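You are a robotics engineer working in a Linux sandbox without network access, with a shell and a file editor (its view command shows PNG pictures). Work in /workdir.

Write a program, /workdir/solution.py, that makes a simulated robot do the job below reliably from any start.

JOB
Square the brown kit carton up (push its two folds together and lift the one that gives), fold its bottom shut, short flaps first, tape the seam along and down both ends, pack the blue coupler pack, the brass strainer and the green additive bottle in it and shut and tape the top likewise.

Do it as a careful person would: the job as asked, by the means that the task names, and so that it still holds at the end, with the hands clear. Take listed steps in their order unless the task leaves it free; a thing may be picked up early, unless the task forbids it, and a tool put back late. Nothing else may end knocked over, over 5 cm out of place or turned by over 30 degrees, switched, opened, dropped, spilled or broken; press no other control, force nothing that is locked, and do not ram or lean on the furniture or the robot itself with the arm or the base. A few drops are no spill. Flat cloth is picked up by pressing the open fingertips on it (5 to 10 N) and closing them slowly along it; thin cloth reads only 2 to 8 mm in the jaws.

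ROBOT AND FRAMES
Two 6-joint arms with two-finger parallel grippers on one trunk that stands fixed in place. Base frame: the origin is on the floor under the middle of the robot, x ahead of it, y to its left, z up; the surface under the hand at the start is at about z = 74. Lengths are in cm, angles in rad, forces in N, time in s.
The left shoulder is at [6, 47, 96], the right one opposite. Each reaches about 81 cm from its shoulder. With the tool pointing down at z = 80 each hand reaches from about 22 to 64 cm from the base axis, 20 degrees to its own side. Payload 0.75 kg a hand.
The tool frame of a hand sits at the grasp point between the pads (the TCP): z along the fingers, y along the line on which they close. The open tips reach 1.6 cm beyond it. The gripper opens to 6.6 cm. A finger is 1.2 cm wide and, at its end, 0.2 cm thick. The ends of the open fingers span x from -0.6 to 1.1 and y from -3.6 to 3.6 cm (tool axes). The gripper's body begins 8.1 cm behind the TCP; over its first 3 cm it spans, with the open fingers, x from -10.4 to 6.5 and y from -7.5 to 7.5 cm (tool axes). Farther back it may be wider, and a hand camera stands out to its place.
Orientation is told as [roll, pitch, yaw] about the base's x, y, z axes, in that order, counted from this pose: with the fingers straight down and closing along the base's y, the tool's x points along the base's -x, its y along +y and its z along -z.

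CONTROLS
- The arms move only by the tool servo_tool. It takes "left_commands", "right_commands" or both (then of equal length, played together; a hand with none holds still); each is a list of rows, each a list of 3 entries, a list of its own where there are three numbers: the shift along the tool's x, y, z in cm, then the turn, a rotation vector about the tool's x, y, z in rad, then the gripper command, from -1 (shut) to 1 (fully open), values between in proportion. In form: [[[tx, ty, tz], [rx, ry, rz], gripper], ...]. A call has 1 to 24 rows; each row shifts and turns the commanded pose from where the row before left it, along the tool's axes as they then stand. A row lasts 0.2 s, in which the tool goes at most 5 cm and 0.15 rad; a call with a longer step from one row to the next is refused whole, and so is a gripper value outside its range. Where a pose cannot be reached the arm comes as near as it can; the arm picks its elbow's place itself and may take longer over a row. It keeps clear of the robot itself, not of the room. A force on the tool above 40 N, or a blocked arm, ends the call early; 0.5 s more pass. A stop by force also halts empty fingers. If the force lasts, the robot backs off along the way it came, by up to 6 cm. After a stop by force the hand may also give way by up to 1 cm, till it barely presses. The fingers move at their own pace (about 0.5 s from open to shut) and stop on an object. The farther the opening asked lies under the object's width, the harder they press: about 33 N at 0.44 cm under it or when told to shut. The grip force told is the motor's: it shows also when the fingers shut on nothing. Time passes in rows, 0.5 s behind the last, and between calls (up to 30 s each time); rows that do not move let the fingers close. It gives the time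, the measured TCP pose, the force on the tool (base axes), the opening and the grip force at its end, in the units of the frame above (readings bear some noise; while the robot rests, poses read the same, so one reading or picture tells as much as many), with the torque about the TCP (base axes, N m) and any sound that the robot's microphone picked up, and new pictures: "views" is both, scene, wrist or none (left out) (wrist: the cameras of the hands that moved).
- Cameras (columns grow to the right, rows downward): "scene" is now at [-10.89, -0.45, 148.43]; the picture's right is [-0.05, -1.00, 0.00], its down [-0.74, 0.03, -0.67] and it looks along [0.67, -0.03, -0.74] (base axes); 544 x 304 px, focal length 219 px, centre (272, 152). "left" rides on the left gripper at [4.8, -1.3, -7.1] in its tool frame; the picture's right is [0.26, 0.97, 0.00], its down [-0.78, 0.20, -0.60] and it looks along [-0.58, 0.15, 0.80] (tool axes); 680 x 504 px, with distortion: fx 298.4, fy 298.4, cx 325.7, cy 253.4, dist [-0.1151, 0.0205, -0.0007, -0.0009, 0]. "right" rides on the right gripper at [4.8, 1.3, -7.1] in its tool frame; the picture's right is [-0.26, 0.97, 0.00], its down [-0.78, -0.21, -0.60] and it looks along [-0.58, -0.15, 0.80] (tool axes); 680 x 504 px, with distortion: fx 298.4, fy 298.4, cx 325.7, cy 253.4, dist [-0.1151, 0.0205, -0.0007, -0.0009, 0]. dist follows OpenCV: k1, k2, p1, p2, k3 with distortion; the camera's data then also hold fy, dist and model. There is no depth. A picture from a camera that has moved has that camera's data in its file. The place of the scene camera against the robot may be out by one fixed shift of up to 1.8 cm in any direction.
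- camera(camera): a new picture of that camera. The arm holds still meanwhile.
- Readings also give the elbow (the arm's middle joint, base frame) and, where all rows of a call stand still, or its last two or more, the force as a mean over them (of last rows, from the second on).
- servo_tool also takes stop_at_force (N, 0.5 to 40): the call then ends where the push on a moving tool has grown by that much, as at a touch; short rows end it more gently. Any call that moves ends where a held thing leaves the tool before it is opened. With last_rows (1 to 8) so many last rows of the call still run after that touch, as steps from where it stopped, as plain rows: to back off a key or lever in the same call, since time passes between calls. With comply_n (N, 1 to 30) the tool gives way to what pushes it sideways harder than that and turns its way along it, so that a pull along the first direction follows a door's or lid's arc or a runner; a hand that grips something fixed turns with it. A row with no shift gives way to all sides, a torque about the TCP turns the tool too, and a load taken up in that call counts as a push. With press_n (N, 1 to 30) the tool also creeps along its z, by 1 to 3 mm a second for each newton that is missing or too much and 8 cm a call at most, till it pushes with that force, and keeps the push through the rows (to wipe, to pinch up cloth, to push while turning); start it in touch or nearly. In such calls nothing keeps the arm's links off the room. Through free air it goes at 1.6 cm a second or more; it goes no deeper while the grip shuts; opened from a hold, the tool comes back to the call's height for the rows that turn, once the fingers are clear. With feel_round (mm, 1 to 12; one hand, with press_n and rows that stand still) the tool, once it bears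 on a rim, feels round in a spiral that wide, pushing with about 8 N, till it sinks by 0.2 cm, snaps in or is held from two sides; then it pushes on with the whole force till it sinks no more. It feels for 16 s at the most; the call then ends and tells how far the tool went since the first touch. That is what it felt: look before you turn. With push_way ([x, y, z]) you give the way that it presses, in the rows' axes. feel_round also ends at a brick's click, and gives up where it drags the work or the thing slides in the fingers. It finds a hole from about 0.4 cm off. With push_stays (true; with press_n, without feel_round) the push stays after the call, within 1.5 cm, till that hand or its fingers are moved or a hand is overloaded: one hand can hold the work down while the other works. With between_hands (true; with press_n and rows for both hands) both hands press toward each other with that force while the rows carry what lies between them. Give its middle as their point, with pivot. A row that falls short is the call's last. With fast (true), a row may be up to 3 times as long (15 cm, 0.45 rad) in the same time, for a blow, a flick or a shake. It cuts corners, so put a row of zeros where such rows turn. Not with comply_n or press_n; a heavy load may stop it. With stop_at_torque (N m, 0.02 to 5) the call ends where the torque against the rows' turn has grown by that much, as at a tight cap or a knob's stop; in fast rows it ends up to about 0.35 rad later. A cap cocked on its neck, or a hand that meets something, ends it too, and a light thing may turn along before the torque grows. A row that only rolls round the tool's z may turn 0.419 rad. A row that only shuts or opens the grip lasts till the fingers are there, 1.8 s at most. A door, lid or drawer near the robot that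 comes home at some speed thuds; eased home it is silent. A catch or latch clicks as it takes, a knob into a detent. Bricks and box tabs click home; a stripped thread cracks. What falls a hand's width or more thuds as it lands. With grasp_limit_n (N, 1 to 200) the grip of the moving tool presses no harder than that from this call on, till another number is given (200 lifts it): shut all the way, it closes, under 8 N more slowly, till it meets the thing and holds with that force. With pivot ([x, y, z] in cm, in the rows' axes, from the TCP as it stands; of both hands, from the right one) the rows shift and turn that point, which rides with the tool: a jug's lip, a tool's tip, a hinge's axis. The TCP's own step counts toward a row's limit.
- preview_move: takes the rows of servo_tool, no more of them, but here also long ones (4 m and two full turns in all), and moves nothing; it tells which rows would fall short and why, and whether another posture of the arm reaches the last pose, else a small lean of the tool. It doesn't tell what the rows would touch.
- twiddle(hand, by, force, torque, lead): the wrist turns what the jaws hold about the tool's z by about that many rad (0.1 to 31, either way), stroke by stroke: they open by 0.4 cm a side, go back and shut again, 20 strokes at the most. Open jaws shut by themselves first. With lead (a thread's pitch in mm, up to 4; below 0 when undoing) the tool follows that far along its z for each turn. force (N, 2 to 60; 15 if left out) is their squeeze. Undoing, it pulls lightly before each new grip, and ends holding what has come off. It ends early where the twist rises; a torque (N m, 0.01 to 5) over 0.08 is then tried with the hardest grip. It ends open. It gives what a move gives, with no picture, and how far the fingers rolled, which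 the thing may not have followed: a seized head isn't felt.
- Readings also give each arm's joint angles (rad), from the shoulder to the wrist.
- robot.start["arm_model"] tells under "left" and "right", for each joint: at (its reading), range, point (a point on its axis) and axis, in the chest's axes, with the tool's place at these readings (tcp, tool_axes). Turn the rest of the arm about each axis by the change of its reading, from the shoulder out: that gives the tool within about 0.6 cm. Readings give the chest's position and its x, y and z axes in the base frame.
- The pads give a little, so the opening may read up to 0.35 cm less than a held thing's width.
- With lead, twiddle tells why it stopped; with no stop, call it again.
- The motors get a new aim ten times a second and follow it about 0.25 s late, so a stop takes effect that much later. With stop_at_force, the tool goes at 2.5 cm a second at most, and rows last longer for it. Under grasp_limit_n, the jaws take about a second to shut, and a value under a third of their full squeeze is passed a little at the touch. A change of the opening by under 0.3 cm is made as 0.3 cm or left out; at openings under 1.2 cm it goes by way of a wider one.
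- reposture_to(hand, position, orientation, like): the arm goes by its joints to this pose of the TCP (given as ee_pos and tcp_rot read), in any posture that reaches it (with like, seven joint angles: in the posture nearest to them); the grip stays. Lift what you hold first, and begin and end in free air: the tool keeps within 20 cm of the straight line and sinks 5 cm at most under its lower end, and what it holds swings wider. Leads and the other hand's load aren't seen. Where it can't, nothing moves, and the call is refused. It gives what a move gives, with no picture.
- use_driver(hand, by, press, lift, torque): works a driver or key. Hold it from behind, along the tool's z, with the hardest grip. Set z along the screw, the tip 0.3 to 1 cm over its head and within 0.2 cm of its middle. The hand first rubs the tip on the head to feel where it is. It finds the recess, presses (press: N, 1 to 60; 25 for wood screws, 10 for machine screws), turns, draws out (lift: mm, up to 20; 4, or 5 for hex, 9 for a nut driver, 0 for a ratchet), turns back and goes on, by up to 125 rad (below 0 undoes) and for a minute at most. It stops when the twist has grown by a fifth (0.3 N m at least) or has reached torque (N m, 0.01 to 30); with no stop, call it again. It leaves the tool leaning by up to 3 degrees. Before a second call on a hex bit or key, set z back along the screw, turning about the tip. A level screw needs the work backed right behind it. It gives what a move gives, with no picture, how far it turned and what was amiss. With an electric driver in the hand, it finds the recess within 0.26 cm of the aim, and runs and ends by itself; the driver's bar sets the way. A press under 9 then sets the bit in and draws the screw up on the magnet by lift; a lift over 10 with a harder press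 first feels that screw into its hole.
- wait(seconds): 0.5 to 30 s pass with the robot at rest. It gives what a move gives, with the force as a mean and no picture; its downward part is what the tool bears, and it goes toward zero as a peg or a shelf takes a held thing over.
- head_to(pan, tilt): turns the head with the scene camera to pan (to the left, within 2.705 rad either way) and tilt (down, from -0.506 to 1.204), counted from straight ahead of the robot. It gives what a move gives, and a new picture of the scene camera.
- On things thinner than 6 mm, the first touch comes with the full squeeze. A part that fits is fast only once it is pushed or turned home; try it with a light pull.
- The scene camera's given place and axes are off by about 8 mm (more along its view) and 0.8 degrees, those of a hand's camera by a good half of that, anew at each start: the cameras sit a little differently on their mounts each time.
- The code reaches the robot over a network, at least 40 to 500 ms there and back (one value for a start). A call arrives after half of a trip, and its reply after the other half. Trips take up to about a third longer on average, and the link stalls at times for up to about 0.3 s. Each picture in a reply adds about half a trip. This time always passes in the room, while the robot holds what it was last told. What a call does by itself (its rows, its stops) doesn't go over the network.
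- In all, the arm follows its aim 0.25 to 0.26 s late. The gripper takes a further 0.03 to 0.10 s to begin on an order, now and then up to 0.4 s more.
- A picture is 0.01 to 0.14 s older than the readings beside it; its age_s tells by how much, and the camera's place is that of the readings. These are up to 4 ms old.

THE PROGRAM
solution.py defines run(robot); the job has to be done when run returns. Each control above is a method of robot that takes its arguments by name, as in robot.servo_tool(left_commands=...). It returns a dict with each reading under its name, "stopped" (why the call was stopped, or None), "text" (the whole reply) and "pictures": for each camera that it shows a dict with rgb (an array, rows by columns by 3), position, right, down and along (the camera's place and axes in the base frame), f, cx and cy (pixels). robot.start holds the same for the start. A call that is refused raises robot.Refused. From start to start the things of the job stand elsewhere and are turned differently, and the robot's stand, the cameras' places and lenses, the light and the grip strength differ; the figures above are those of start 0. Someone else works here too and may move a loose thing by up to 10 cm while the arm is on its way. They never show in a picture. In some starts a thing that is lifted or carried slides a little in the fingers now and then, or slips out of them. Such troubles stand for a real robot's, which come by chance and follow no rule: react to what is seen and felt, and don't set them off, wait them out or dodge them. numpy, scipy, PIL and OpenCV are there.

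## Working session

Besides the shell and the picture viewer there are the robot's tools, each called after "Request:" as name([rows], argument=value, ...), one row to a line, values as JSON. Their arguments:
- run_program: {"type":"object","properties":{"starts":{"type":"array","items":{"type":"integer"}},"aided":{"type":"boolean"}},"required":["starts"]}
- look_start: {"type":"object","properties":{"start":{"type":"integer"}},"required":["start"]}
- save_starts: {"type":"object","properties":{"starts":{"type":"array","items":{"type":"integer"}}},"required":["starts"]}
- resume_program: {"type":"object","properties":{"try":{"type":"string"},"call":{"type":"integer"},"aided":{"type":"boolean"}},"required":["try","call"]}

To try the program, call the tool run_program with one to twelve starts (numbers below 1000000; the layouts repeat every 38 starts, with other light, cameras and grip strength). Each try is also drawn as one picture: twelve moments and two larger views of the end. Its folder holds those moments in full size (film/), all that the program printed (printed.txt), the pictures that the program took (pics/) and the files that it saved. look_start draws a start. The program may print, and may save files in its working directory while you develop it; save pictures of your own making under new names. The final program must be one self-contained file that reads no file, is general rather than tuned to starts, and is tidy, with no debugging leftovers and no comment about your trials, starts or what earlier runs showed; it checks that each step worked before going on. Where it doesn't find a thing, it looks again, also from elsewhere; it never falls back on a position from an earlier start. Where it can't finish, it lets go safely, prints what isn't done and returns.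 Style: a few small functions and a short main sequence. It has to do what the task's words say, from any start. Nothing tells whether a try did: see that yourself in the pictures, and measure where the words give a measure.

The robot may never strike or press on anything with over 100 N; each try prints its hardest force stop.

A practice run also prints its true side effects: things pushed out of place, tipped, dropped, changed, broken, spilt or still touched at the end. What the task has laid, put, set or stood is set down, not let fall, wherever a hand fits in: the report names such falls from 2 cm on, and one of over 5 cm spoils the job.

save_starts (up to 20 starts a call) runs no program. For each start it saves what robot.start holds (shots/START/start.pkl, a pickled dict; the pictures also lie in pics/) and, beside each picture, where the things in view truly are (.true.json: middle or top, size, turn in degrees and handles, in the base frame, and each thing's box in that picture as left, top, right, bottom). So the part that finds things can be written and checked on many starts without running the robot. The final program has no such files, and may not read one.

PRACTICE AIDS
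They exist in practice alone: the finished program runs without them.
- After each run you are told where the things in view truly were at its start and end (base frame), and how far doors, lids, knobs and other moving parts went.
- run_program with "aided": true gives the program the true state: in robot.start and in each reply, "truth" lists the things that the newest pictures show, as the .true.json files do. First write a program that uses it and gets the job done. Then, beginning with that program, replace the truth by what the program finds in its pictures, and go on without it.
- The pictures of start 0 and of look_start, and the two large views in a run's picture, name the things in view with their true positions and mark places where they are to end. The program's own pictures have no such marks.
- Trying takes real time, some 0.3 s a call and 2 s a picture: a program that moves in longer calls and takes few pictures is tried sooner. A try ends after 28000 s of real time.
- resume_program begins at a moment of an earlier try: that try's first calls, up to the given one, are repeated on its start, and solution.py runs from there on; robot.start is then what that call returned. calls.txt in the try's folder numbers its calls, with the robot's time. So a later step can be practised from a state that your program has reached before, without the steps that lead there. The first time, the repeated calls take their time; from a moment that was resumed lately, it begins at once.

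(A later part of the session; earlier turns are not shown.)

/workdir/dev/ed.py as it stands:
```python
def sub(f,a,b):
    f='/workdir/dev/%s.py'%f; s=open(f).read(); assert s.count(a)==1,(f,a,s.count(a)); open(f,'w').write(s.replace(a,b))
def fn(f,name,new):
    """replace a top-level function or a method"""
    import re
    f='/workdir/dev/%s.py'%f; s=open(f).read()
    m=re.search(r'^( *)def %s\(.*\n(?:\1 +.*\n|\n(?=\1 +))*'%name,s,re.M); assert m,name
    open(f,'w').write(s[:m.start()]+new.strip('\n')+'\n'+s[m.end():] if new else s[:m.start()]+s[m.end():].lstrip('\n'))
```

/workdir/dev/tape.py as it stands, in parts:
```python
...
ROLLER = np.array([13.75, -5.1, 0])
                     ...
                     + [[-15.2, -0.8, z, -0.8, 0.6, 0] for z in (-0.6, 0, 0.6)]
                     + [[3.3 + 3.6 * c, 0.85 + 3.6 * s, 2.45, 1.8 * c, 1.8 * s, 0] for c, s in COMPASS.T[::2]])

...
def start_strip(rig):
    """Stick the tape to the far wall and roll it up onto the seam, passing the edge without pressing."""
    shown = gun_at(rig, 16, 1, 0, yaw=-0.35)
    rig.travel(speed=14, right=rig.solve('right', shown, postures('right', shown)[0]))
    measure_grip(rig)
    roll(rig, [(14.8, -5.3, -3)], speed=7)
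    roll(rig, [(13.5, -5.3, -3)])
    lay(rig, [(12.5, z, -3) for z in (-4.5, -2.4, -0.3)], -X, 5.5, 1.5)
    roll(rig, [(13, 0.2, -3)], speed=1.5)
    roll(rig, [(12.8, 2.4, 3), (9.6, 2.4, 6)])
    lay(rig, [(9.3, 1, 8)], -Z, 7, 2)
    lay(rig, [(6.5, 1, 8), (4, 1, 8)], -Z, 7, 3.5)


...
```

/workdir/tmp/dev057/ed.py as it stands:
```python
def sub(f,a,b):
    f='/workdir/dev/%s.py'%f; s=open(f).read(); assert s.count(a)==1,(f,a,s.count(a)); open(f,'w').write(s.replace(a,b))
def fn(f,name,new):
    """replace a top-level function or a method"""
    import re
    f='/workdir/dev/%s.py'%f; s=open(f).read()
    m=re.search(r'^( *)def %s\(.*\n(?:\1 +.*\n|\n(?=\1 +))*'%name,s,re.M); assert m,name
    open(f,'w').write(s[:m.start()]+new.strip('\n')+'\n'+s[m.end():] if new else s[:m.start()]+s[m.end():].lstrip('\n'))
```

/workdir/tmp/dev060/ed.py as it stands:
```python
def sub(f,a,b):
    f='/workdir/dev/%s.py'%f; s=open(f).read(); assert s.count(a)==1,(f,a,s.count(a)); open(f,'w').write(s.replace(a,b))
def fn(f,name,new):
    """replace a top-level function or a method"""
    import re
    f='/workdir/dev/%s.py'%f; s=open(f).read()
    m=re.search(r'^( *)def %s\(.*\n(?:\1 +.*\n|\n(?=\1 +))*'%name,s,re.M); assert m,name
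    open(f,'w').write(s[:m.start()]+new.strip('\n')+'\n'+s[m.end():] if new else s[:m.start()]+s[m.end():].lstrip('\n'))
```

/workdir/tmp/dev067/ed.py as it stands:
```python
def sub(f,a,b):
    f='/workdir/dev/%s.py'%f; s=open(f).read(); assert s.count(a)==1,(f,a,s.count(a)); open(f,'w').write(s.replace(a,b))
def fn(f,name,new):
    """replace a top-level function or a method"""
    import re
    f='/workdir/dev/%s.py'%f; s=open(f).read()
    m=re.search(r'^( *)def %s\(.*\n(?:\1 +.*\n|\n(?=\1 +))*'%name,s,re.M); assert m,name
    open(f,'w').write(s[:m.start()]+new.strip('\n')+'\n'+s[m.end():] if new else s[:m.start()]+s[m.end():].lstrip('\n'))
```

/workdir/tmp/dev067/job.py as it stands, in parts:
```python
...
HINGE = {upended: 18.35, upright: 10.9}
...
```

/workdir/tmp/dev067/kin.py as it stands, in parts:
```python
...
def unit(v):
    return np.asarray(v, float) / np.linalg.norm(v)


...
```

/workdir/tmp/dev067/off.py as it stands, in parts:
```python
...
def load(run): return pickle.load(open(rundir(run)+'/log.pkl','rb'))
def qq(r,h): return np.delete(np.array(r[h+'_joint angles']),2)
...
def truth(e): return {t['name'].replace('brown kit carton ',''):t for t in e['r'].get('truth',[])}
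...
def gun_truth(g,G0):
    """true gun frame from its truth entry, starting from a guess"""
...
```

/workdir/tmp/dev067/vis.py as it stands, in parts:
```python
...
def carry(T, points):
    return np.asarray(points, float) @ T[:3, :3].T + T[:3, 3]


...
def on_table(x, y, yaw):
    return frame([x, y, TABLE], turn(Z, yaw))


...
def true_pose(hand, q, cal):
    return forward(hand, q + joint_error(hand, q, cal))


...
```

View /workdir/tmp/a.png

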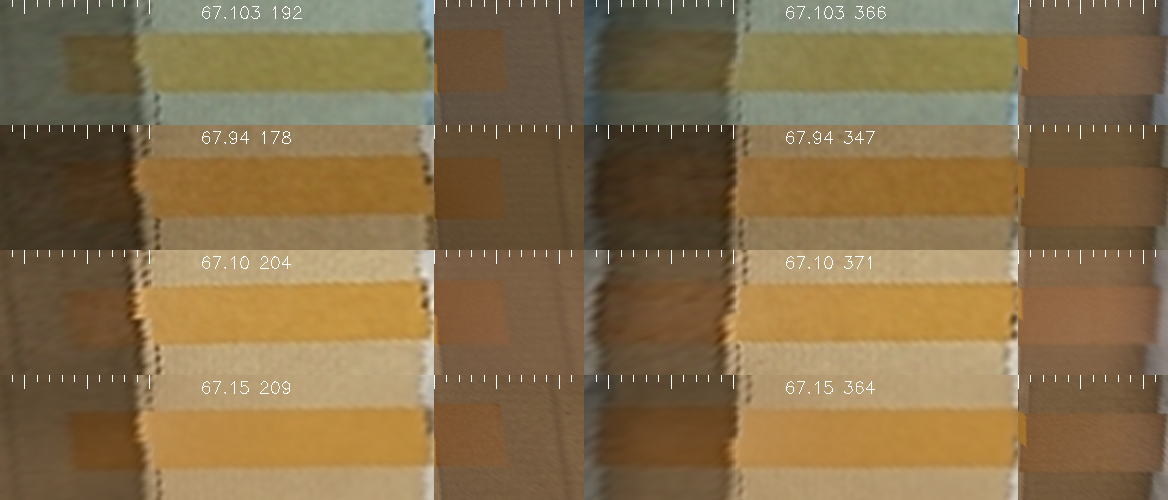

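View /workdir/runs/067_start10/film.png

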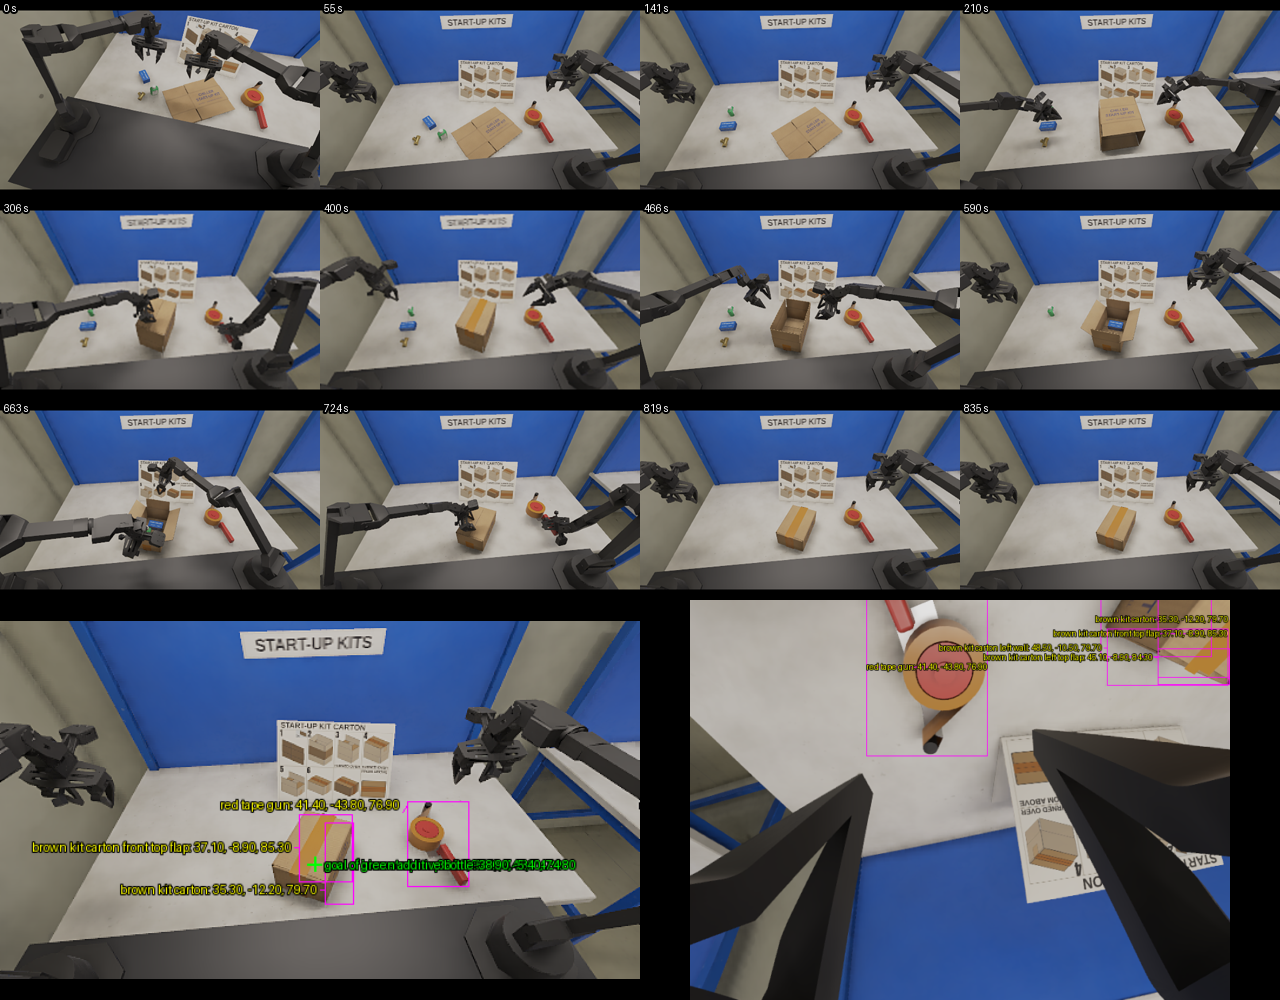

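```bash
cd /workdir; cat > dev/marg.py <<'E'
# margins of aided runs: true roller vs true carton at pressed stops; short flap angles
exec(open('/workdir/dev/off.py').read())
for run in sys.argv[1:]:
    L=load(run); o=[]; ins=None; last=None
    for e in L[1:]:
        st=e['rig']; r=e['r']; t=truth(e)
        if 'inside' in t and 'top' in t['inside']: ins=t['inside']
        if not st or 'right_joint angles' not in r: continue
        if st['held'] is not None and np.linalg.norm(st['push']['right'])>1 and 'red tape gun' in t and 'brown kit carton' in t:
            U=on_table(*st['carton'][:3]); top=HINGE[globals()[st['shape']]]+.55
            c=np.array(t['brown kit carton']['centre']); side=np.sign(carry(inv(U),c)[1]); U[:2,3]=(c-side*7.68*U[:3,1])[:2]; U[2,3]+=top
            T=true_pose('right',qq(r,'right'),st['cal']['right']); G=gun_truth(t['red tape gun'],T@inv(st['held'])); G[0,3]-=.5
            p=carry(inv(U)@G,ROLLER); k=tuple((U[:3,:3].T@unit(st['push']['right'])).round().astype(int))
            if k!=last: o.append('\n   ' if k==(-1,0,0) else '|')
            last=k; o.append('%.1f,%.1f,%.1f'%tuple(p)+('' if 'heard' in r else '!'))
    print(run,*o)
    f=[]
    for i,e in enumerate(L[1:],1):
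        st=e['rig']
        if st and abs(st['grip']['left']+.7)<.12 and L[i+1]['rig']['grip']['left']==1:
            nm='left bottom flap' if st['shape']=='upended' else 'left top flap'
            f.append((e['r']['left_grip_width'],e['r']['right_grip_width'],[truth(x).get(nm,{}).get('now') for x in (e,L[i+2],L[i+5])]))
    print('   ',f)
E
python3 dev/marg.py 67.103 67.94 67.10 67.15
```

```text
67.103 
    13.2,0.4,-5.1 13.1,0.7,-2.1 13.1,0.5,0.2 | 10.6,0.2,1.5 8.1,0.3,1.5 5.8,0.4,1.6 5.5,0.4,1.6! 5.6,0.3,1.5! -0.2,0.4,1.5 -5.0,-0.1,1.4 -10.5,0.0,1.5 | -12.5,-0.3,-2.2 -12.5,-0.6,-5.5 -12.5,-0.6,-6.1! -12.6,-0.7,-5.8 
    12.5,0.3,-5.3 12.2,0.8,-3.0 12.3,0.9,-1.0 | 9.9,1.0,1.6 7.5,0.7,1.6 5.0,1.0,1.6 4.9,0.6,1.6! 4.9,0.6,1.6! -0.9,0.7,1.6 -5.9,0.6,1.6 -11.3,0.3,1.4 | -13.3,0.3,-2.2 -13.5,0.4,-5.4 -13.2,0.1,-6.0 -13.3,0.1,-5.9
    [(0.87, 0.98, [148.6, 103.8, 103.8]), (0.95, 0.92, [158.9, 90.2, 90.1])]
67.94 
    13.2,0.7,-5.4! 13.0,0.6,-5.5! 13.2,0.8,-5.5! 13.2,1.2,-2.6 13.1,1.3,-0.5 | 10.5,0.9,1.6 8.4,1.0,1.5 5.8,0.7,1.5 5.6,0.7,1.5! 5.8,0.6,1.5! 0.3,0.7,1.5 -4.2,0.2,1.5 -9.7,0.7,1.4 | -12.4,0.1,-3.3 -12.5,-0.2,-6.5 -12.4,-0.2,-6.7 
    12.5,0.8,-5.5! 12.3,0.6,-5.5 12.4,0.5,-3.6 12.4,0.7,-1.5 | 10.0,0.6,1.6 7.2,0.3,1.6 4.9,0.4,1.6 4.8,0.3,1.6! 4.9,0.2,1.6! -0.7,0.3,1.5 -4.9,0.3,1.6 -10.4,0.1,1.5 | -13.2,0.2,-3.2 -13.2,0.4,-6.2 -13.2,0.3,-6.6! -13.4,0.4,-5.7
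    [(1.02, 1.04, [157.1, 105.0, 105.0]), (1.12, 0.97, [160.8, 91.5, 91.4])]
67.10 
    13.1,0.4,-4.8 13.3,0.7,-2.2 13.1,0.3,0.1 | 10.7,0.5,1.5 8.0,0.1,1.5 5.4,0.2,1.5 5.3,0.2,1.5! 5.3,0.2,1.5! -0.4,0.1,1.5 -5.3,0.0,1.4 -10.8,0.1,1.3 | -12.5,-0.0,-1.7 -12.5,-0.4,-5.2 -12.4,-0.6,-5.6! -12.5,-0.4,-5.3 
    12.5,-0.1,-4.9 12.4,0.2,-2.7 12.3,0.4,-0.5 | 9.5,0.4,1.6 6.9,0.3,1.5 4.3,0.3,1.6 4.2,0.2,1.6! 4.1,0.4,1.6! -1.6,-0.1,1.5 -6.7,0.4,1.5 -12.6,0.2,0.7 | -13.1,0.1,-1.5 -13.1,0.1,-4.8 -13.1,0.0,-5.3 -13.1,0.2,-5.2
    [(0.97, 0.87, [158.8, 95.5, 95.5]), (1.03, 0.97, [164.2, 99.5, 99.4])]
67.15 
    13.2,-0.1,-4.5 13.4,-0.1,-2.4 13.2,0.1,0.1 | 10.6,-0.0,1.5 8.2,0.0,1.6 5.5,-0.1,1.6 5.7,-0.1,1.6! 5.4,-0.1,1.5! -0.1,0.1,1.6 -5.3,0.1,1.5 -10.8,-0.1,1.4 | -12.4,-0.2,-2.0 -12.4,-0.5,-5.1 -12.2,-0.6,-5.5! -12.4,-0.6,-5.3 
    12.6,0.2,-5.3 12.3,1.0,-3.2 12.3,0.8,-1.1 | 9.5,1.2,1.6 7.1,1.2,1.7 4.7,1.2,1.7 4.6,1.2,1.7! 4.3,1.1,1.7! -1.0,1.2,1.6 -6.0,0.9,1.5 -11.2,0.9,1.4 | -13.1,0.4,-2.3 -13.2,0.5,-5.4 -13.1,0.4,-6.2 -13.2,0.3,-6.1
    [(1.02, 1.0, [153.9, 92.8, 92.8]), (1.02, 0.93, [162.4, 95.9, 95.9])]
```

```bash
cd /workdir; python3 - <<'E'
exec(open('dev/ed.py').read())
sub('tape','3.6 * s, 2.45,','3.6 * s, 2.65,')
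sub('tape','(9.6, 2.4, 6)','(9.4, 2.4, 6)'); sub('tape','[(9.3, 1, 8)]','[(9.15, 1, 8)]')
E
./mk main; df -h . | tail -1; du -sh runs/067_start10
```

```text
/dev/vda        252G  3.5G   78G   5% /
90M	runs/067_start10
```

Request:
run_program(starts=[41,43,54,60,63,44,46,51], aided=true)

```text
start 41: the program ran to its end; ended at 726 s after 353 calls; force stops 0; side effects: none; picture: runs/068_start41/film.png
truly, at the start (base frame, cm): brown kit carton middle [46.1, -12.1, 74.2], turned -84.0 degrees; blue coupler pack middle [63.1, 7.6, 75.7], turned 50.0 degrees; brown kit carton inside top [41.1, -12.6, 81.8], turned -84.0 degrees; brass strainer middle [46.7, 13.8, 75.2], turned -69.0 degrees; green additive bottle middle [30.9, 22.1, 77.9], turned 95.0 degrees; brown kit carton back bottom flap middle [38.3, -28.0, 75.1], turned to 0.0 degrees (shut 90.0, open 0.0); brown kit carton front bottom flap middle [36.7, -13.0, 74.2], turned to 0.0 degrees (shut 90.0, open 0.0); brown kit carton left bottom flap middle [36.8, -9.5, 74.8], turned to 0.0 degrees (shut 90.0, open 0.0); brown kit carton back wall middle [47.6, -27.0, 75.1], turned to 178.0 degrees (shut 90.0, open 0.0); brown kit carton left wall middle [45.7, -8.6, 74.8], turned to 2.0 degrees (shut 90.0, open 0.0); brown kit carton back top flap middle [57.0, -26.0, 75.1], turned to 0.0 degrees (shut 90.0, open 0.0); brown kit carton front top flap middle [55.4, -11.1, 74.2], turned to 0.0 degrees (shut 90.0, open 0.0); brown kit carton left top flap middle [54.7, -7.7, 74.8], turned to 0.0 degrees (shut 90.0, open 0.0); red tape gun middle [46.4, -53.8, 76.9], turned 5.0 degrees
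truly, at the end (base frame, cm): brown kit carton middle [33.8, -12.2, 79.7], turned 151.0 degrees; blue coupler pack middle [41.3, -8.0, 76.4], turned 62.0 degrees; brown kit carton inside top [37.4, -5.5, 74.8], turned 151.0 degrees; brass strainer middle [31.4, -5.1, 75.9], turned -29.0 degrees; green additive bottle middle [37.2, -1.2, 78.3], turned -119.0 degrees; red tape gun middle [47.5, -54.3, 76.9], turned 7.0 degrees; brown kit carton front top flap middle [35.6, -8.8, 85.3], turned to 90.5 degrees (shut 90.0, open 0.0); brown kit carton left top flap middle [43.6, -9.0, 84.3], turned to 99.5 degrees (shut 90.0, open 0.0); brown kit carton left wall middle [47.0, -10.7, 79.7], turned to 87.5 degrees (shut 90.0, open 0.0)
truly, parts that move: brown kit carton back bottom flap turns from 90 (shut) to 0 (open) degrees: 0 at the start, 0 to 90.4 on the way, 90 at the end; brown kit carton front bottom flap turns from 90 (shut) to 0 (open) degrees: 0 at the start, 0 to 90.5 on the way, 90 at the end; brown kit carton left bottom flap turns from 90 (shut) to 0 (open) degrees: 0 at the start, 0 to 162.8 on the way, 89.7 at the end; brown kit carton back wall turns from 90 (shut) to 0 (open) degrees: 178 at the start, 45 to 178 on the way, 92.5 at the end; brown kit carton left wall turns from 90 (shut) to 0 (open) degrees: 2 at the start, 2 to 135 on the way, 87.5 at the end; brown kit carton back top flap turns from 90 (shut) to 0 (open) degrees: 0 at the start, -97.8 to 90.5 on the way, 90.4 at the end; brown kit carton front top flap turns from 90 (shut) to 0 (open) degrees: 0 at the start, -101.7 to 90.6 on the way, 90.5 at the end; brown kit carton left top flap turns from 90 (shut) to 0 (open) degrees: 0 at the start, 0 to 166.3 on the way, 99.5 at the end
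[1@10] [2@64] [3@98] [4@115]   STOP 124 row 2 (right hand): the held thing left the tool
[5@192] [6@210] [7@219] [8@272]   STOP 281 row 2 (left hand): the held thing left the tool
  STOP 286 row 1 (left hand): the held thing left the tool
  STOP 290 row 1 (right hand): the held thing left the tool
[end@353]
[ 0.25  0.   -0.2 ] [0.25 0.25 0.   0.   0.   0.   0.   0.   0.   0.   0.   0.   0.25 0.25 0.25] [ 0.    0.   -0.25] [-0.49  0.   -0.27] [0. 0. 0. 0. 0. 0. 0. 0. 0. 0. 0. 0. 0. 0. 0.] [0.25 0.25 0.25]

start 43: the program ran to its end; ended at 848 s after 391 calls; force stops 0; side effects: none; picture: runs/068_start43/film.png
truly, at the start (base frame, cm): brown kit carton middle [38.7, -14.3, 74.2], turned -88.0 degrees; blue coupler pack middle [65.0, 23.2, 75.7], turned 32.0 degrees; brown kit carton inside top [33.7, -14.5, 81.8], turned -88.0 degrees; brass strainer middle [44.3, 17.5, 75.2], turned 62.0 degrees; green additive bottle middle [41.4, 8.2, 77.9], turned -43.0 degrees; brown kit carton left bottom flap middle [29.6, -11.1, 74.8], turned to 0.0 degrees (shut 90.0, open 0.0); brown kit carton front bottom flap middle [29.3, -14.6, 74.2], turned to 0.0 degrees (shut 90.0, open 0.0); brown kit carton left wall middle [38.6, -10.8, 74.8], turned to 2.0 degrees (shut 90.0, open 0.0); brown kit carton back bottom flap middle [29.9, -29.6, 75.1], turned to 0.0 degrees (shut 90.0, open 0.0); brown kit carton back wall middle [39.3, -29.3, 75.1], turned to 178.0 degrees (shut 90.0, open 0.0); brown kit carton left top flap middle [47.6, -10.4, 74.8], turned to 0.0 degrees (shut 90.0, open 0.0); brown kit carton front top flap middle [48.1, -13.9, 74.2], turned to 0.0 degrees (shut 90.0, open 0.0); brown kit carton back top flap middle [48.6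, -28.9, 75.1], turned to 0.0 degrees (shut 90.0, open 0.0); leaflet middle [70.1, -12.7, 87.3], turned -86.0 degrees
truly, at the end (base frame, cm): brown kit carton middle [35.0, -11.5, 79.7], turned 152.0 degrees; blue coupler pack middle [41.7, -7.4, 76.4], turned 63.0 degrees; brown kit carton inside top [38.6, -4.7, 74.8], turned 152.0 degrees; brass strainer middle [32.3, -5.1, 75.9], turned -27.0 degrees; green additive bottle middle [38.2, -0.5, 78.2], turned 63.0 degrees; red tape gun middle [46.0, -54.0, 76.9], turned 6.0 degrees; brown kit carton front top flap middle [36.8, -8.1, 85.3], turned to 90.5 degrees (shut 90.0, open 0.0); brown kit carton left top flap middle [44.8, -8.2, 84.2], turned to 100.6 degrees (shut 90.0, open 0.0); brown kit carton left wall middle [48.2, -9.8, 79.7], turned to 87.4 degrees (shut 90.0, open 0.0)
truly, parts that move: brown kit carton left bottom flap turns from 90 (shut) to 0 (open) degrees: 0 at the start, 0 to 163.2 on the way, 89.7 at the end; brown kit carton front bottom flap turns from 90 (shut) to 0 (open) degrees: 0 at the start, 0 to 90.4 on the way, 90 at the end; brown kit carton left wall turns from 90 (shut) to 0 (open) degrees: 2 at the start, 2 to 135 on the way, 87.4 at the end; brown kit carton back bottom flap turns from 90 (shut) to 0 (open) degrees: 0 at the start, 0 to 90.4 on the way, 90 at the end; brown kit carton back wall turns from 90 (shut) to 0 (open) degrees: 178 at the start, 45 to 178 on the way, 92.6 at the end; brown kit carton left top flap turns from 90 (shut) to 0 (open) degrees: 0 at the start, 0 to 166.4 on the way, 100.6 at the end; brown kit carton front top flap turns from 90 (shut) to 0 (open) degrees: 0 at the start, -97.7 to 90.6 on the way, 90.5 at the end; brown kit carton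 back top flap turns from 90 (shut) to 0 (open) degrees: 0 at the start, -97.1 to 90.5 on the way, 90.4 at the end
[1@10] [2@60] [3@93] [4@110]   STOP 119 row 2 (right hand): the held thing left the tool
  STOP 120 ght hand): the held thing left the tool
  STOP 123 row 2 (right hand): the held thing left the tool
  STOP 124 ft hand): the held thing left the tool
  STOP 127 row 2 (left hand): the held thing left the tool
[5@193] [6@211] [7@220] [8@273]   STOP 282 row 2 (left hand): the held thing left the tool
  STOP 283 ft hand): the held thing left the tool
  STOP 286 row 1 (left hand): the held thing left the tool
Trouble: the long flaps do not fold in.
  at 300 ['shut:1440']
  STOP 317 row 1 (left hand): the held thing left the tool
  STOP 324 row 1 (right hand): the held thing left the tool
[end@391]
[0.  0.  0.4] [ 0.25  0.    0.    0.    0.    0.    0.    0.    0.   -0.25 -0.25  0.    0.25  0.25  0.25] [0.25 0.25 0.25] [ 0.03  0.   -0.63] [0. 0. 0. 0. 0. 0. 0. 0. 0. 0. 0. 0. 0. 0. 0.] [1.   0.75 0.75]

start 54: the program ran to its end; ended at 111 s after 30 calls; force stops 0; side effects: none; picture: runs/068_start54/film.png
truly, at the start (base frame, cm): brown kit carton middle [50.2, -11.0, 74.2], turned -88.0 degrees; blue coupler pack middle [35.2, 5.9, 75.7], turned -16.0 degrees; brown kit carton inside top [45.3, -11.1, 81.8], turned -88.0 degrees; brass strainer middle [51.6, 32.6, 75.2], turned -65.0 degrees; green additive bottle middle [57.0, 24.4, 77.9], turned -177.0 degrees; brown kit carton left bottom flap middle [41.1, -7.8, 74.8], turned to 0.0 degrees (shut 90.0, open 0.0); brown kit carton front bottom flap middle [40.8, -11.3, 74.2], turned to 0.0 degrees (shut 90.0, open 0.0); brown kit carton back bottom flap middle [41.4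, -26.3, 75.1], turned to 0.0 degrees (shut 90.0, open 0.0); brown kit carton left wall middle [50.1, -7.5, 74.8], turned to 2.0 degrees (shut 90.0, open 0.0); brown kit carton back wall middle [50.7, -25.9, 75.1], turned to 178.0 degrees (shut 90.0, open 0.0)
truly, at the end (base frame, cm): brown kit carton middle [50.2, -11.0, 74.2], turned -88.0 degrees; blue coupler pack middle [35.2, 5.9, 75.7], turned -16.0 degrees; brown kit carton inside top [45.3, -11.1, 81.8], turned -88.0 degrees; brass strainer middle [51.6, 32.6, 75.2], turned -65.0 degrees; green additive bottle middle [57.0, 24.4, 77.9], turned -177.0 degrees; red tape gun middle [46.4, -43.8, 76.9], turned 5.0 degrees; brown kit carton right bottom flap middle [41.9, -29.8, 74.4], turned to -0.0 degrees (shut 90.0, open 0.0); brown kit carton back wall middle [50.7, -25.9, 75.1], turned to 178.0 degrees (shut 90.0, open 0.0); brown kit carton right top flap middle [59.9, -29.1, 74.4], turned to -0.0 degrees (shut 90.0, open 0.0); brown kit carton back bottom flap middle [41.4, -26.3, 75.1], turned to 0.0 degrees (shut 90.0, open 0.0); brown kit carton back top flap middle [60.1, -25.6, 75.1], turned to 0.0 degrees (shut 90.0, open 0.0); brown kit carton front bottom flap middle [40.8, -11.3, 74.2], turned to 0.0 degrees (shut 90.0, open 0.0); brown kit carton front top flap middle [59.6, -10.6, 74.2], turned to 0.0 degrees (shut 90.0, open 0.0); brown kit carton left bottom flap middle [41.1, -7.8, 74.8], turned to 0.0 degrees (shut 90.0, open 0.0); brown kit carton left wall middle [50.1, -7.5, 74.8], turned to 2.0 degrees (shut 90.0, open 0.0); brown kit carton left top flap middle [59.1, -7.1, 74.8], turned to 0.0 degrees (shut 90.0, open 0.0)
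truly, parts that move: brown kit carton left bottom flap turns from 90 (shut) to 0 (open) degrees: 0 at the start, 0 to 0 on the way, 0 at the end; brown kit carton front bottom flap turns from 90 (shut) to 0 (open) degrees: 0 at the start, 0 to 0 on the way, 0 at the end; brown kit carton back bottom flap turns from 90 (shut) to 0 (open) degrees: 0 at the start, 0 to 0 on the way, 0 at the end; brown kit carton left wall turns from 90 (shut) to 0 (open) degrees: 2 at the start, 2 to 2 on the way, 2 at the end; brown kit carton back wall turns from 90 (shut) to 0 (open) degrees: 178 at the start, 178 to 178 on the way, 178 at the end; brown kit carton right wall turns from 90 (shut) to 0 (open) degrees: 2 at the start, 2 to 2 on the way, 2 at the end; brown kit carton right bottom flap turns from 90 (shut) to 0 (open) degrees: -0 at the start, -0 to -0 on the way, -0 at the end; brown kit carton right top flap turns from 90 (shut) to 0 (open) degrees: -0 at the start, -0 to -0 on the way, -0 at the end
Trouble: the flat carton was not found.
  at 30 []

start 60: the program ran to its end; ended at 887 s after 413 calls; force stops 1, the hardest at 48 N; side effects: kit carton right is still touched; kit strainer was dropped, not set down; brass strainer was let fall 6 cm into its place; picture: runs/068_start60/film.png
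truly, at the start (base frame, cm): brown kit carton middle [33.0, -0.4, 74.2], turned -83.0 degrees; blue coupler pack middle [57.0, 26.9, 75.7], turned -142.0 degrees; brown kit carton inside top [28.0, -1.0, 81.8], turned -83.0 degrees; brass strainer middle [35.5, 17.8, 75.2], turned 127.0 degrees; green additive bottle middle [49.9, 9.3, 77.9], turned 59.0 degrees; brown kit carton left bottom flap middle [23.6, 2.0, 74.8], turned to 0.0 degrees (shut 90.0, open 0.0); brown kit carton left wall middle [32.6, 3.1, 74.8], turned to 2.0 degrees (shut 90.0, open 0.0); brown kit carton front bottom flap middle [23.6, -1.5, 74.2], turned to 0.0 degrees (shut 90.0, open 0.0); brown kit carton back bottom flap middle [25.4, -16.4, 75.1], turned to 0.0 degrees (shut 90.0, open 0.0); brown kit carton back wall middle [34.7, -15.3, 75.1], turned to 178.0 degrees (shut 90.0, open 0.0); brown kit carton left top flap middle [41.5, 4.1, 74.8], turned to 0.0 degrees (shut 90.0, open 0.0); brown kit carton front top flap middle [42.3, 0.6, 74.2], turned to 0.0 degrees (shut 90.0, open 0.0); brown kit carton back top flap middle [44.0, -14.3, 75.1], turned to 0.0 degrees (shut 90.0, open 0.0)
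truly, at the end (base frame, cm): brown kit carton middle [28.3, -7.4, 79.7], turned 165.0 degrees; blue coupler pack middle [34.3, -2.5, 76.4], turned -107.0 degrees; brown kit carton inside top [30.3, 0.0, 74.8], turned 165.0 degrees; brass strainer middle [24.7, -2.8, 75.8], turned 153.0 degrees; green additive bottle middle [31.4, 2.3, 78.3], turned 74.0 degrees; red tape gun middle [40.2, -44.1, 76.9], turned 5.0 degrees; brown kit carton back top flap middle [32.3, 10.4, 87.8], turned to -49.7 degrees (shut 90.0, open 0.0); brown kit carton front top flap middle [27.5, -10.3, 87.7], turned to -51.0 degrees (shut 90.0, open 0.0)
truly, parts that move: brown kit carton left bottom flap turns from 90 (shut) to 0 (open) degrees: 0 at the start, 0 to 163.7 on the way, 89.7 at the end; brown kit carton left wall turns from 90 (shut) to 0 (open) degrees: 2 at the start, 2 to 135 on the way, 87.4 at the end; brown kit carton front bottom flap turns from 90 (shut) to 0 (open) degrees: 0 at the start, 0 to 90.5 on the way, 90 at the end; brown kit carton back bottom flap turns from 90 (shut) to 0 (open) degrees: 0 at the start, 0 to 90.4 on the way, 90 at the end; brown kit carton back wall turns from 90 (shut) to 0 (open) degrees: 178 at the start, 45 to 178 on the way, 92.6 at the end; brown kit carton left top flap turns from 90 (shut) to 0 (open) degrees: 0 at the start, -0.1 to 112.5 on the way, 66 at the end; brown kit carton front top flap turns from 90 (shut) to 0 (open) degrees: 0 at the start, -99.4 to 2.3 on the way, -51 at the end; brown kit carton back top flap turns from 90 (shut) to 0 (open) degrees: 0 at the start, -96.7 to 3.3 on the way, -49.7 at the end
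[1@10] [2@73] Trouble: the flat carton does not slide into place.
  at 118 ['square_up:1061']
[3@151] [4@168]   STOP 177 row 1 (right hand): the held thing left the tool
  STOP 178 ght hand): the held thing left the tool
  STOP 179 ght hand): the held thing left the tool
[5@247] [6@265] [7@274]   STOP 309 row 2 (left hand): the force on the tool passed its limit at 48 N (the readings are from after the stop)
Trouble: an arm was stopped on its way.
  at 311 ['pack:1229', 'transfer:913', 'trim:493']
  STOP 314 row 6 (left hand): the force on the tool changed by as much as was asked
[8@345]   MSG 353 left hand out of reach, approached as far as the arm can row 6 (row 6: the arm would meet the robot's body; short by 0.7 cm and 0.017 rad)
Trouble: an arm was stopped on its way.
  at 355 ['shut:1437', 'fold_short:1113']
  MSG 370 left hand out of reach, approached as far as the arm can row 6 (row 6: the arm would meet the robot's body; short by 0.7 cm and 0.017 rad)
Trouble: an arm was stopped on its way.
  at 372 ['shut:1437', 'fold_short:1113']
  MSG 387 left hand out of reach, approached as far as the arm can row 6 (row 6: the arm would meet the robot's body; short by 0.7 cm and 0.017 rad)
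Trouble: an arm was stopped on its way.
  at 389 ['shut:1437', 'fold_short:1113']
  MSG 404 left hand out of reach, approached as far as the arm can row 6 (row 6: the arm would meet the robot's body; short by 0.8 cm and 0.017 rad)
Trouble: an arm was stopped on its way.
  at 406 ['shut:1437', 'fold_short:1113']
GAVE UP
[-0.41  0.   -3.84] [ 0.    0.    0.    0.    0.    0.    0.    0.    0.   -0.25 -0.25 -0.25  0.25  0.25  0.25] [0.75 0.5  0.5 ]

start 63: the program ran to its end; ended at 475 s after 232 calls; force stops 0; side effects: none; picture: runs/068_start63/film.png
truly, at the start (base frame, cm): brown kit carton middle [36.5, -5.2, 74.2], turned -101.0 degrees; blue coupler pack middle [46.4, 22.4, 75.7], turned -160.0 degrees; brown kit carton inside top [31.6, -4.3, 81.8], turned -101.0 degrees; brass strainer middle [38.9, 12.9, 75.2], turned -139.0 degrees; green additive bottle middle [29.2, 19.5, 77.9], turned -165.0 degrees; brown kit carton back wall middle [33.7, -20.0, 75.1], turned to 178.0 degrees (shut 90.0, open 0.0); brown kit carton back top flap middle [42.9, -21.7, 75.1], turned to 0.0 degrees (shut 90.0, open 0.0); brown kit carton front top flap middle [45.7, -7.0, 74.2], turned to 0.0 degrees (shut 90.0, open 0.0); brown kit carton back bottom flap middle [24.5, -18.2, 75.1], turned to 0.0 degrees (shut 90.0, open 0.0); brown kit carton left wall middle [37.2, -1.8, 74.8], turned to 2.0 degrees (shut 90.0, open 0.0); brown kit carton left top flap middle [46.0, -3.5, 74.8], turned to 0.0 degrees (shut 90.0, open 0.0); brown kit carton front bottom flap middle [27.3, -3.5, 74.2], turned to 0.0 degrees (shut 90.0, open 0.0); brown kit carton left bottom flap middle [28.3, -0.1, 74.8], turned to 0.0 degrees (shut 90.0, open 0.0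); leaflet middle [69.0, -15.2, 87.3], turned -90.0 degrees; red tape gun middle [41.4, -43.8, 76.9], turned 5.0 degrees
truly, at the end (base frame, cm): brown kit carton middle [40.0, 13.3, 87.1], turned 19.0 degrees; blue coupler pack middle [45.8, 39.0, 75.7], turned -91.0 degrees; brown kit carton inside top [37.5, 20.5, 92.1], turned 19.0 degrees; brass strainer middle [57.1, 38.8, 75.2], turned 179.0 degrees; green additive bottle middle [34.9, 38.6, 77.9], turned 179.0 degrees; brown kit carton back bottom flap middle [36.2, 26.6, 96.2], turned to 23.3 degrees (shut 90.0, open 0.0); brown kit carton back wall middle [35.7, 28.0, 87.1], turned to 92.6 degrees (shut 90.0, open 0.0); brown kit carton right bottom flap middle [44.8, 23.2, 92.0], turned to 95.1 degrees (shut 90.0, open 0.0); brown kit carton right wall middle [48.4, 24.2, 87.1], turned to 87.4 degrees (shut 90.0, open 0.0); red tape gun middle [41.4, -43.8, 76.9], turned 5.0 degrees; brown kit carton left bottom flap middle [30.9, 18.1, 92.4], turned to 89.0 degrees (shut 90.0, open 0.0); brown kit carton front bottom flap middle [39.9, 13.5, 96.5], turned to 3.5 degrees (shut 90.0, open 0.0); brown kit carton back top flap middle [35.7, 27.9, 77.8], turned to 1.4 degrees (shut 90.0, open 0.0); brown kit carton left wall middle [27.2, 17.1, 87.1], turned to 87.4 degrees (shut 90.0, open 0.0); brown kit carton right top flap middle [48.4, 24.2, 78.2], turned to 0.0 degrees (shut 90.0, open 0.0); brown kit carton left top flap middle [27.2, 17.1, 78.2], turned to -0.0 degrees (shut 90.0, open 0.0)
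truly, parts that move: brown kit carton back wall turns from 90 (shut) to 0 (open) degrees: 178 at the start, 45 to 178 on the way, 92.6 at the end; brown kit carton back top flap turns from 90 (shut) to 0 (open) degrees: 0 at the start, -0.8 to 9.3 on the way, 1.4 at the end; brown kit carton front top flap turns from 90 (shut) to 0 (open) degrees: 0 at the start, -0.8 to 2.6 on the way, -0.4 at the end; brown kit carton back bottom flap turns from 90 (shut) to 0 (open) degrees: 0 at the start, -1.4 to 50.6 on the way, 23.3 at the end; brown kit carton left wall turns from 90 (shut) to 0 (open) degrees: 2 at the start, 2 to 135 on the way, 87.4 at the end; brown kit carton left top flap turns from 90 (shut) to 0 (open) degrees: 0 at the start, 0 to 0 on the way, -0 at the end; brown kit carton front bottom flap turns from 90 (shut) to 0 (open) degrees: 0 at the start, -1.5 to 16.6 on the way, 3.5 at the end; brown kit carton left bottom flap turns from 90 (shut) to 0 (open) degrees: 0 at the start, 0 to 149.9 on the way, 89 at the end
[1@10] [2@57] [3@91] Trouble: the carton is not seen as it should be.
  at 107 ['stand_up:1100']
[4@117]   STOP 125 row 1 (right hand): the held thing left the tool
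  STOP 129 row 1 (left hand): the held thing left the tool
  STOP 130 ght hand): the held thing left the tool
  STOP 134 row 2 (right hand): the held thing left the tool
Trouble: the tape was not cut.
  at 194 ['shut:1441', 'tape:1401']
Trouble: the carton is not seen as it should be.
  at 209 []
Trouble: the carton is not seen as it should be.
  at 217 []
Trouble: the carton is not seen as it should be.
  at 225 []
GAVE UP
[-0.24  0.   -2.48]

start 44: the program ran to its end; ended at 1117 s after 567 calls; force stops 0; side effects: none; picture: runs/068_start44/film.png
truly, at the start (base frame, cm): brown kit carton middle [38.2, -3.7, 74.2], turned -62.0 degrees; blue coupler pack middle [51.7, 23.6, 75.7], turned -122.0 degrees; brown kit carton inside top [33.8, -6.0, 81.8], turned -62.0 degrees; brass strainer middle [57.0, 2.0, 75.2], turned -99.0 degrees; green additive bottle middle [63.4, 12.5, 77.9], turned 47.0 degrees; brown kit carton back bottom flap middle [37.0, -21.3, 75.1], turned to 0.0 degrees (shut 90.0, open 0.0); brown kit carton front bottom flap middle [29.9, -8.1, 74.2], turned to 0.0 degrees (shut 90.0, open 0.0); brown kit carton left bottom flap middle [28.6, -4.8, 74.8], turned to 0.0 degrees (shut 90.0, open 0.0); brown kit carton back wall middle [45.3, -16.9, 75.1], turned to 178.0 degrees (shut 90.0, open 0.0); brown kit carton left wall middle [36.5, -0.6, 74.8], turned to 2.0 degrees (shut 90.0, open 0.0); brown kit carton back top flap middle [53.6, -12.4, 75.1], turned to 0.0 degrees (shut 90.0, open 0.0); brown kit carton front top flap middle [46.5, 0.8, 74.2], turned to 0.0 degrees (shut 90.0, open 0.0); brown kit carton left top flap middle [44.5, 3.7, 74.8], turned to 0.0 degrees (shut 90.0, open 0.0)
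truly, at the end (base frame, cm): brown kit carton middle [35.2, -12.0, 79.7], turned 152.0 degrees; blue coupler pack middle [42.3, -7.7, 76.4], turned -115.0 degrees; brown kit carton inside top [38.8, -5.3, 74.8], turned 152.0 degrees; brass strainer middle [32.2, -5.7, 75.9], turned 154.0 degrees; green additive bottle middle [37.8, -1.9, 78.2], turned 64.0 degrees; red tape gun middle [46.3, -53.8, 76.9], turned 7.0 degrees; brown kit carton front top flap middle [36.9, -8.7, 85.3], turned to 90.5 degrees (shut 90.0, open 0.0); brown kit carton left top flap middle [44.9, -8.7, 84.4], turned to 98.2 degrees (shut 90.0, open 0.0); brown kit carton left wall middle [48.4, -10.3, 79.7], turned to 87.5 degrees (shut 90.0, open 0.0)
truly, parts that move: brown kit carton back bottom flap turns from 90 (shut) to 0 (open) degrees: 0 at the start, 0 to 90.5 on the way, 90 at the end; brown kit carton front bottom flap turns from 90 (shut) to 0 (open) degrees: 0 at the start, 0 to 90.5 on the way, 90 at the end; brown kit carton left bottom flap turns from 90 (shut) to 0 (open) degrees: 0 at the start, 0 to 163.5 on the way, 89.7 at the end; brown kit carton back wall turns from 90 (shut) to 0 (open) degrees: 178 at the start, 45 to 178 on the way, 92.5 at the end; brown kit carton left wall turns from 90 (shut) to 0 (open) degrees: 2 at the start, 2 to 135 on the way, 87.5 at the end; brown kit carton back top flap turns from 90 (shut) to 0 (open) degrees: 0 at the start, -96.9 to 90.4 on the way, 90.3 at the end; brown kit carton front top flap turns from 90 (shut) to 0 (open) degrees: 0 at the start, -99.7 to 90.5 on the way, 90.5 at the end; brown kit carton left top flap turns from 90 (shut) to 0 (open) degrees: 0 at the start, 0 to 166 on the way, 98.2 at the end
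[1@10]   STOP 49 row 8 (left hand): the held thing left the tool
Trouble: an arm was stopped on its way.
  at 51 ['make_room:977', 'transfer:911']
Trouble: the brass strainer has been moved.
  at 62 ['make_room:977']
[2@86] Trouble: the flat carton does not slide into place.
  at 131 ['square_up:1061']
Trouble: the flat carton does not slide into place.
  at 184 ['square_up:1061']
Trouble: the flat carton does not slide into place.
  at 237 ['square_up:1061']
[3@270] [4@287]   STOP 296 row 1 (left hand): the held thing left the tool
[5@362] [6@380] [7@389] [8@450]   STOP 459 row 2 (right hand): the held thing left the tool
  STOP 487 row 7 (right hand): the held thing left the tool
Trouble: an arm was stopped on its way.
  at 489 ['shut:1441', 'tape:1396', 'start_strip:1353', 'travel:467']
[end@567]
[-0.25  0.   -2.41] [ 0.25  0.25  0.    0.    0.    0.    0.    0.    0.    0.   -0.25  0.    0.25  0.25  0.25] [-0.75 -0.75 -0.5 ] [-0.71  0.   -0.4 ] [ 0.    0.    0.    0.    0.    0.    0.    0.    0.    0.    0.    0.    0.   -0.25  0.  ] [0. 0. 0.]

start 46: the program ran to its end; ended at 781 s after 381 calls; force stops 0; side effects: none; picture: runs/068_start46/film.png
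truly, at the start (base frame, cm): brown kit carton middle [36.3, -10.7, 74.2], turned -57.0 degrees; blue coupler pack middle [41.8, 11.8, 75.7], turned -65.0 degrees; brown kit carton inside top [32.1, -13.5, 81.8], turned -57.0 degrees; brass strainer middle [31.4, 10.9, 75.2], turned 66.0 degrees; green additive bottle middle [57.5, -1.2, 77.9], turned 2.0 degrees; brown kit carton back bottom flap middle [36.6, -28.4, 75.1], turned to 0.0 degrees (shut 90.0, open 0.0); brown kit carton back wall middle [44.5, -23.3, 75.1], turned to 178.0 degrees (shut 90.0, open 0.0); brown kit carton front bottom flap middle [28.4, -15.9, 74.2], turned to 0.0 degrees (shut 90.0, open 0.0); brown kit carton back top flap middle [52.3, -18.2, 75.1], turned to 0.0 degrees (shut 90.0, open 0.0); brown kit carton left bottom flap middle [26.8, -12.7, 74.8], turned to 0.0 degrees (shut 90.0, open 0.0); brown kit carton left wall middle [34.4, -7.8, 74.8], turned to 2.0 degrees (shut 90.0, open 0.0); brown kit carton left top flap middle [41.9, -2.9, 74.8], turned to 0.0 degrees (shut 90.0, open 0.0); brown kit carton front top flap middle [44.1, -5.6, 74.2], turned to 0.0 degrees (shut 90.0, open 0.0); red tape gun middle [41.4, -48.8, 76.9], turned 5.0 degrees; leaflet middle [71.9, -8.9, 87.3], turned -88.0 degrees
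truly, at the end (base frame, cm): brown kit carton middle [35.1, -12.4, 79.7], turned 153.0 degrees; blue coupler pack middle [42.0, -8.4, 76.4], turned -116.0 degrees; brown kit carton inside top [38.6, -5.6, 74.8], turned 153.0 degrees; brass strainer middle [32.7, -5.9, 75.8], turned -24.0 degrees; green additive bottle middle [38.1, -2.0, 78.3], turned 67.0 degrees; red tape gun middle [41.8, -49.1, 76.9], turned 6.0 degrees; brown kit carton front top flap middle [36.9, -9.0, 85.3], turned to 90.3 degrees (shut 90.0, open 0.0); brown kit carton left top flap middle [44.8, -9.0, 84.7], turned to 93.4 degrees (shut 90.0, open 0.0); brown kit carton left wall middle [48.3, -10.6, 79.7], turned to 87.5 degrees (shut 90.0, open 0.0)
truly, parts that move: brown kit carton back bottom flap turns from 90 (shut) to 0 (open) degrees: 0 at the start, 0 to 90.4 on the way, 90 at the end; brown kit carton back wall turns from 90 (shut) to 0 (open) degrees: 178 at the start, 45 to 178 on the way, 92.5 at the end; brown kit carton front bottom flap turns from 90 (shut) to 0 (open) degrees: 0 at the start, 0 to 90.4 on the way, 90 at the end; brown kit carton back top flap turns from 90 (shut) to 0 (open) degrees: 0 at the start, -93.1 to 90.4 on the way, 90.2 at the end; brown kit carton left bottom flap turns from 90 (shut) to 0 (open) degrees: 0 at the start, 0 to 162.6 on the way, 89.7 at the end; brown kit carton left wall turns from 90 (shut) to 0 (open) degrees: 2 at the start, 2 to 135 on the way, 87.5 at the end; brown kit carton left top flap turns from 90 (shut) to 0 (open) degrees: 0 at the start, 0 to 169 on the way, 93.4 at the end; brown kit carton front top flap turns from 90 (shut) to 0 (open) degrees: 0 at the start, -97.7 to 90.4 on the way, 90.3 at the end
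[1@10] [2@59] [3@102] [4@119]   STOP 128 row 1 (left hand): the held thing left the tool
  STOP 132 row 2 (left hand): the held thing left the tool
  STOP 135 row 1 (left hand): the held thing left the tool
  STOP 141 row 1 (left hand): the held thing left the tool
[5@206] [6@224] [7@233] [8@294]   STOP 303 row 3 (left hand): the held thing left the tool
  STOP 304 ft hand): the held thing left the tool
  STOP 305 ft hand): the held thing left the tool
  STOP 307 row 1 (right hand): the held thing left the tool
  STOP 308 ght hand): the held thing left the tool
  STOP 313 row 1 (right hand): the held thing left the tool
  STOP 314 ft hand): the held thing left the tool
  STOP 315 ft hand): the held thing left the tool
  STOP 316 row 1 (right hand): the held thing left the tool
  STOP 317 ft hand): the held thing left the tool
  STOP 318 ft hand): the held thing left the tool
[end@381]
[-0.01  0.   -2.37] [0.25 0.   0.   0.   0.   0.   0.   0.   0.   0.   0.   0.   0.25 0.25 0.25] [-0.25 -0.25 -0.25] [ 0.02  0.   -0.35] [ 0.    0.    0.    0.    0.    0.    0.    0.    0.    0.    0.   -0.25  0.    0.    0.  ] [0. 0. 0.]

start 51: the program ran to its end; ended at 921 s after 352 calls; force stops 1, the hardest at 40 N; side effects: none; picture: runs/068_start51/film.png
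truly, at the start (base frame, cm): brown kit carton middle [45.0, -17.5, 74.2], turned -90.0 degrees; blue coupler pack middle [51.5, 1.6, 75.7], turned -94.0 degrees; brown kit carton inside top [40.0, -17.5, 81.8], turned -90.0 degrees; brass strainer middle [36.9, 3.1, 75.2], turned -90.0 degrees; green additive bottle middle [61.1, 6.7, 77.9], turned -62.0 degrees; brown kit carton back wall middle [45.0, -32.5, 75.1], turned to 178.0 degrees (shut 90.0, open 0.0); brown kit carton back bottom flap middle [35.6, -32.5, 75.1], turned to 0.0 degrees (shut 90.0, open 0.0); brown kit carton back top flap middle [54.4, -32.5, 75.1], turned to 0.0 degrees (shut 90.0, open 0.0); brown kit carton front bottom flap middle [35.6, -17.5, 74.2], turned to 0.0 degrees (shut 90.0, open 0.0); brown kit carton left wall middle [45.0, -14.0, 74.8], turned to 2.0 degrees (shut 90.0, open 0.0); brown kit carton left bottom flap middle [36.0, -14.0, 74.8], turned to 0.0 degrees (shut 90.0, open 0.0); brown kit carton front top flap middle [54.4, -17.5, 74.2], turned to 0.0 degrees (shut 90.0, open 0.0); red tape gun middle [46.4, -58.8, 76.9], turned 5.0 degrees; brown kit carton left top flap middle [54.0, -14.0, 74.8], turned to 0.0 degrees (shut 90.0, open 0.0); leaflet middle [82.9, -25.0, 87.3], turned -90.0 degrees
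truly, at the end (base frame, cm): brown kit carton middle [34.1, -12.1, 79.7], turned 154.0 degrees; blue coupler pack middle [40.5, -9.0, 76.7], turned -112.0 degrees; brown kit carton inside top [37.6, -5.0, 75.2], turned 154.0 degrees; brass strainer middle [31.7, -6.7, 75.9], turned 150.0 degrees; green additive bottle middle [36.1, -3.3, 78.4], turned -117.0 degrees; red tape gun middle [47.2, -59.4, 76.9], turned 7.0 degrees; brown kit carton front top flap middle [35.7, -8.9, 85.4], turned to 90.6 degrees (shut 90.0, open 0.0); brown kit carton left top flap middle [43.8, -8.6, 84.7], turned to 99.5 degrees (shut 90.0, open 0.0); brown kit carton left wall middle [47.4, -10.0, 80.1], turned to 88.3 degrees (shut 90.0, open 0.0)
truly, parts that move: brown kit carton back wall turns from 90 (shut) to 0 (open) degrees: 178 at the start, 45 to 178 on the way, 91.7 at the end; brown kit carton back bottom flap turns from 90 (shut) to 0 (open) degrees: 0 at the start, 0 to 90.5 on the way, 87.2 at the end; brown kit carton back top flap turns from 90 (shut) to 0 (open) degrees: 0 at the start, -86.5 to 90.6 on the way, 90.6 at the end; brown kit carton front bottom flap turns from 90 (shut) to 0 (open) degrees: 0 at the start, 0 to 90.5 on the way, 87.1 at the end; brown kit carton left wall turns from 90 (shut) to 0 (open) degrees: 2 at the start, 2 to 135 on the way, 88.3 at the end; brown kit carton left bottom flap turns from 90 (shut) to 0 (open) degrees: 0 at the start, 0 to 160.7 on the way, 89.6 at the end; brown kit carton front top flap turns from 90 (shut) to 0 (open) degrees: 0 at the start, -112.1 to 90.7 on the way, 90.6 at the end; brown kit carton left top flap turns from 90 (shut) to 0 (open) degrees: 0 at the start, 0 to 168.7 on the way, 99.5 at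 the end
[1@10] [2@59] [3@93] [4@110]   STOP 119 row 3 (left hand): the held thing left the tool
  STOP 141 row 1 (right hand): the force on the tool passed its limit at 40 N (the readings are from after the stop)
[5@187] [6@205] [7@214] [8@277]   STOP 286 row 4 (right hand): the held thing left the tool
[end@352]
[ 0.01  0.   -0.28] [0.25 0.25 0.25 0.25 0.   0.25 0.25 0.   0.   0.   0.   0.   0.   0.25 0.  ] [0. 0. 0.] [ 0.01  0.   -1.74] [-0.25 -0.25 -0.25 -0.25 -0.25 -0.25 -0.25 -0.25 -0.25 -0.25 -0.25 -0.25 -0.25 -0.25 -0.25] [0. 0. 0.]
```

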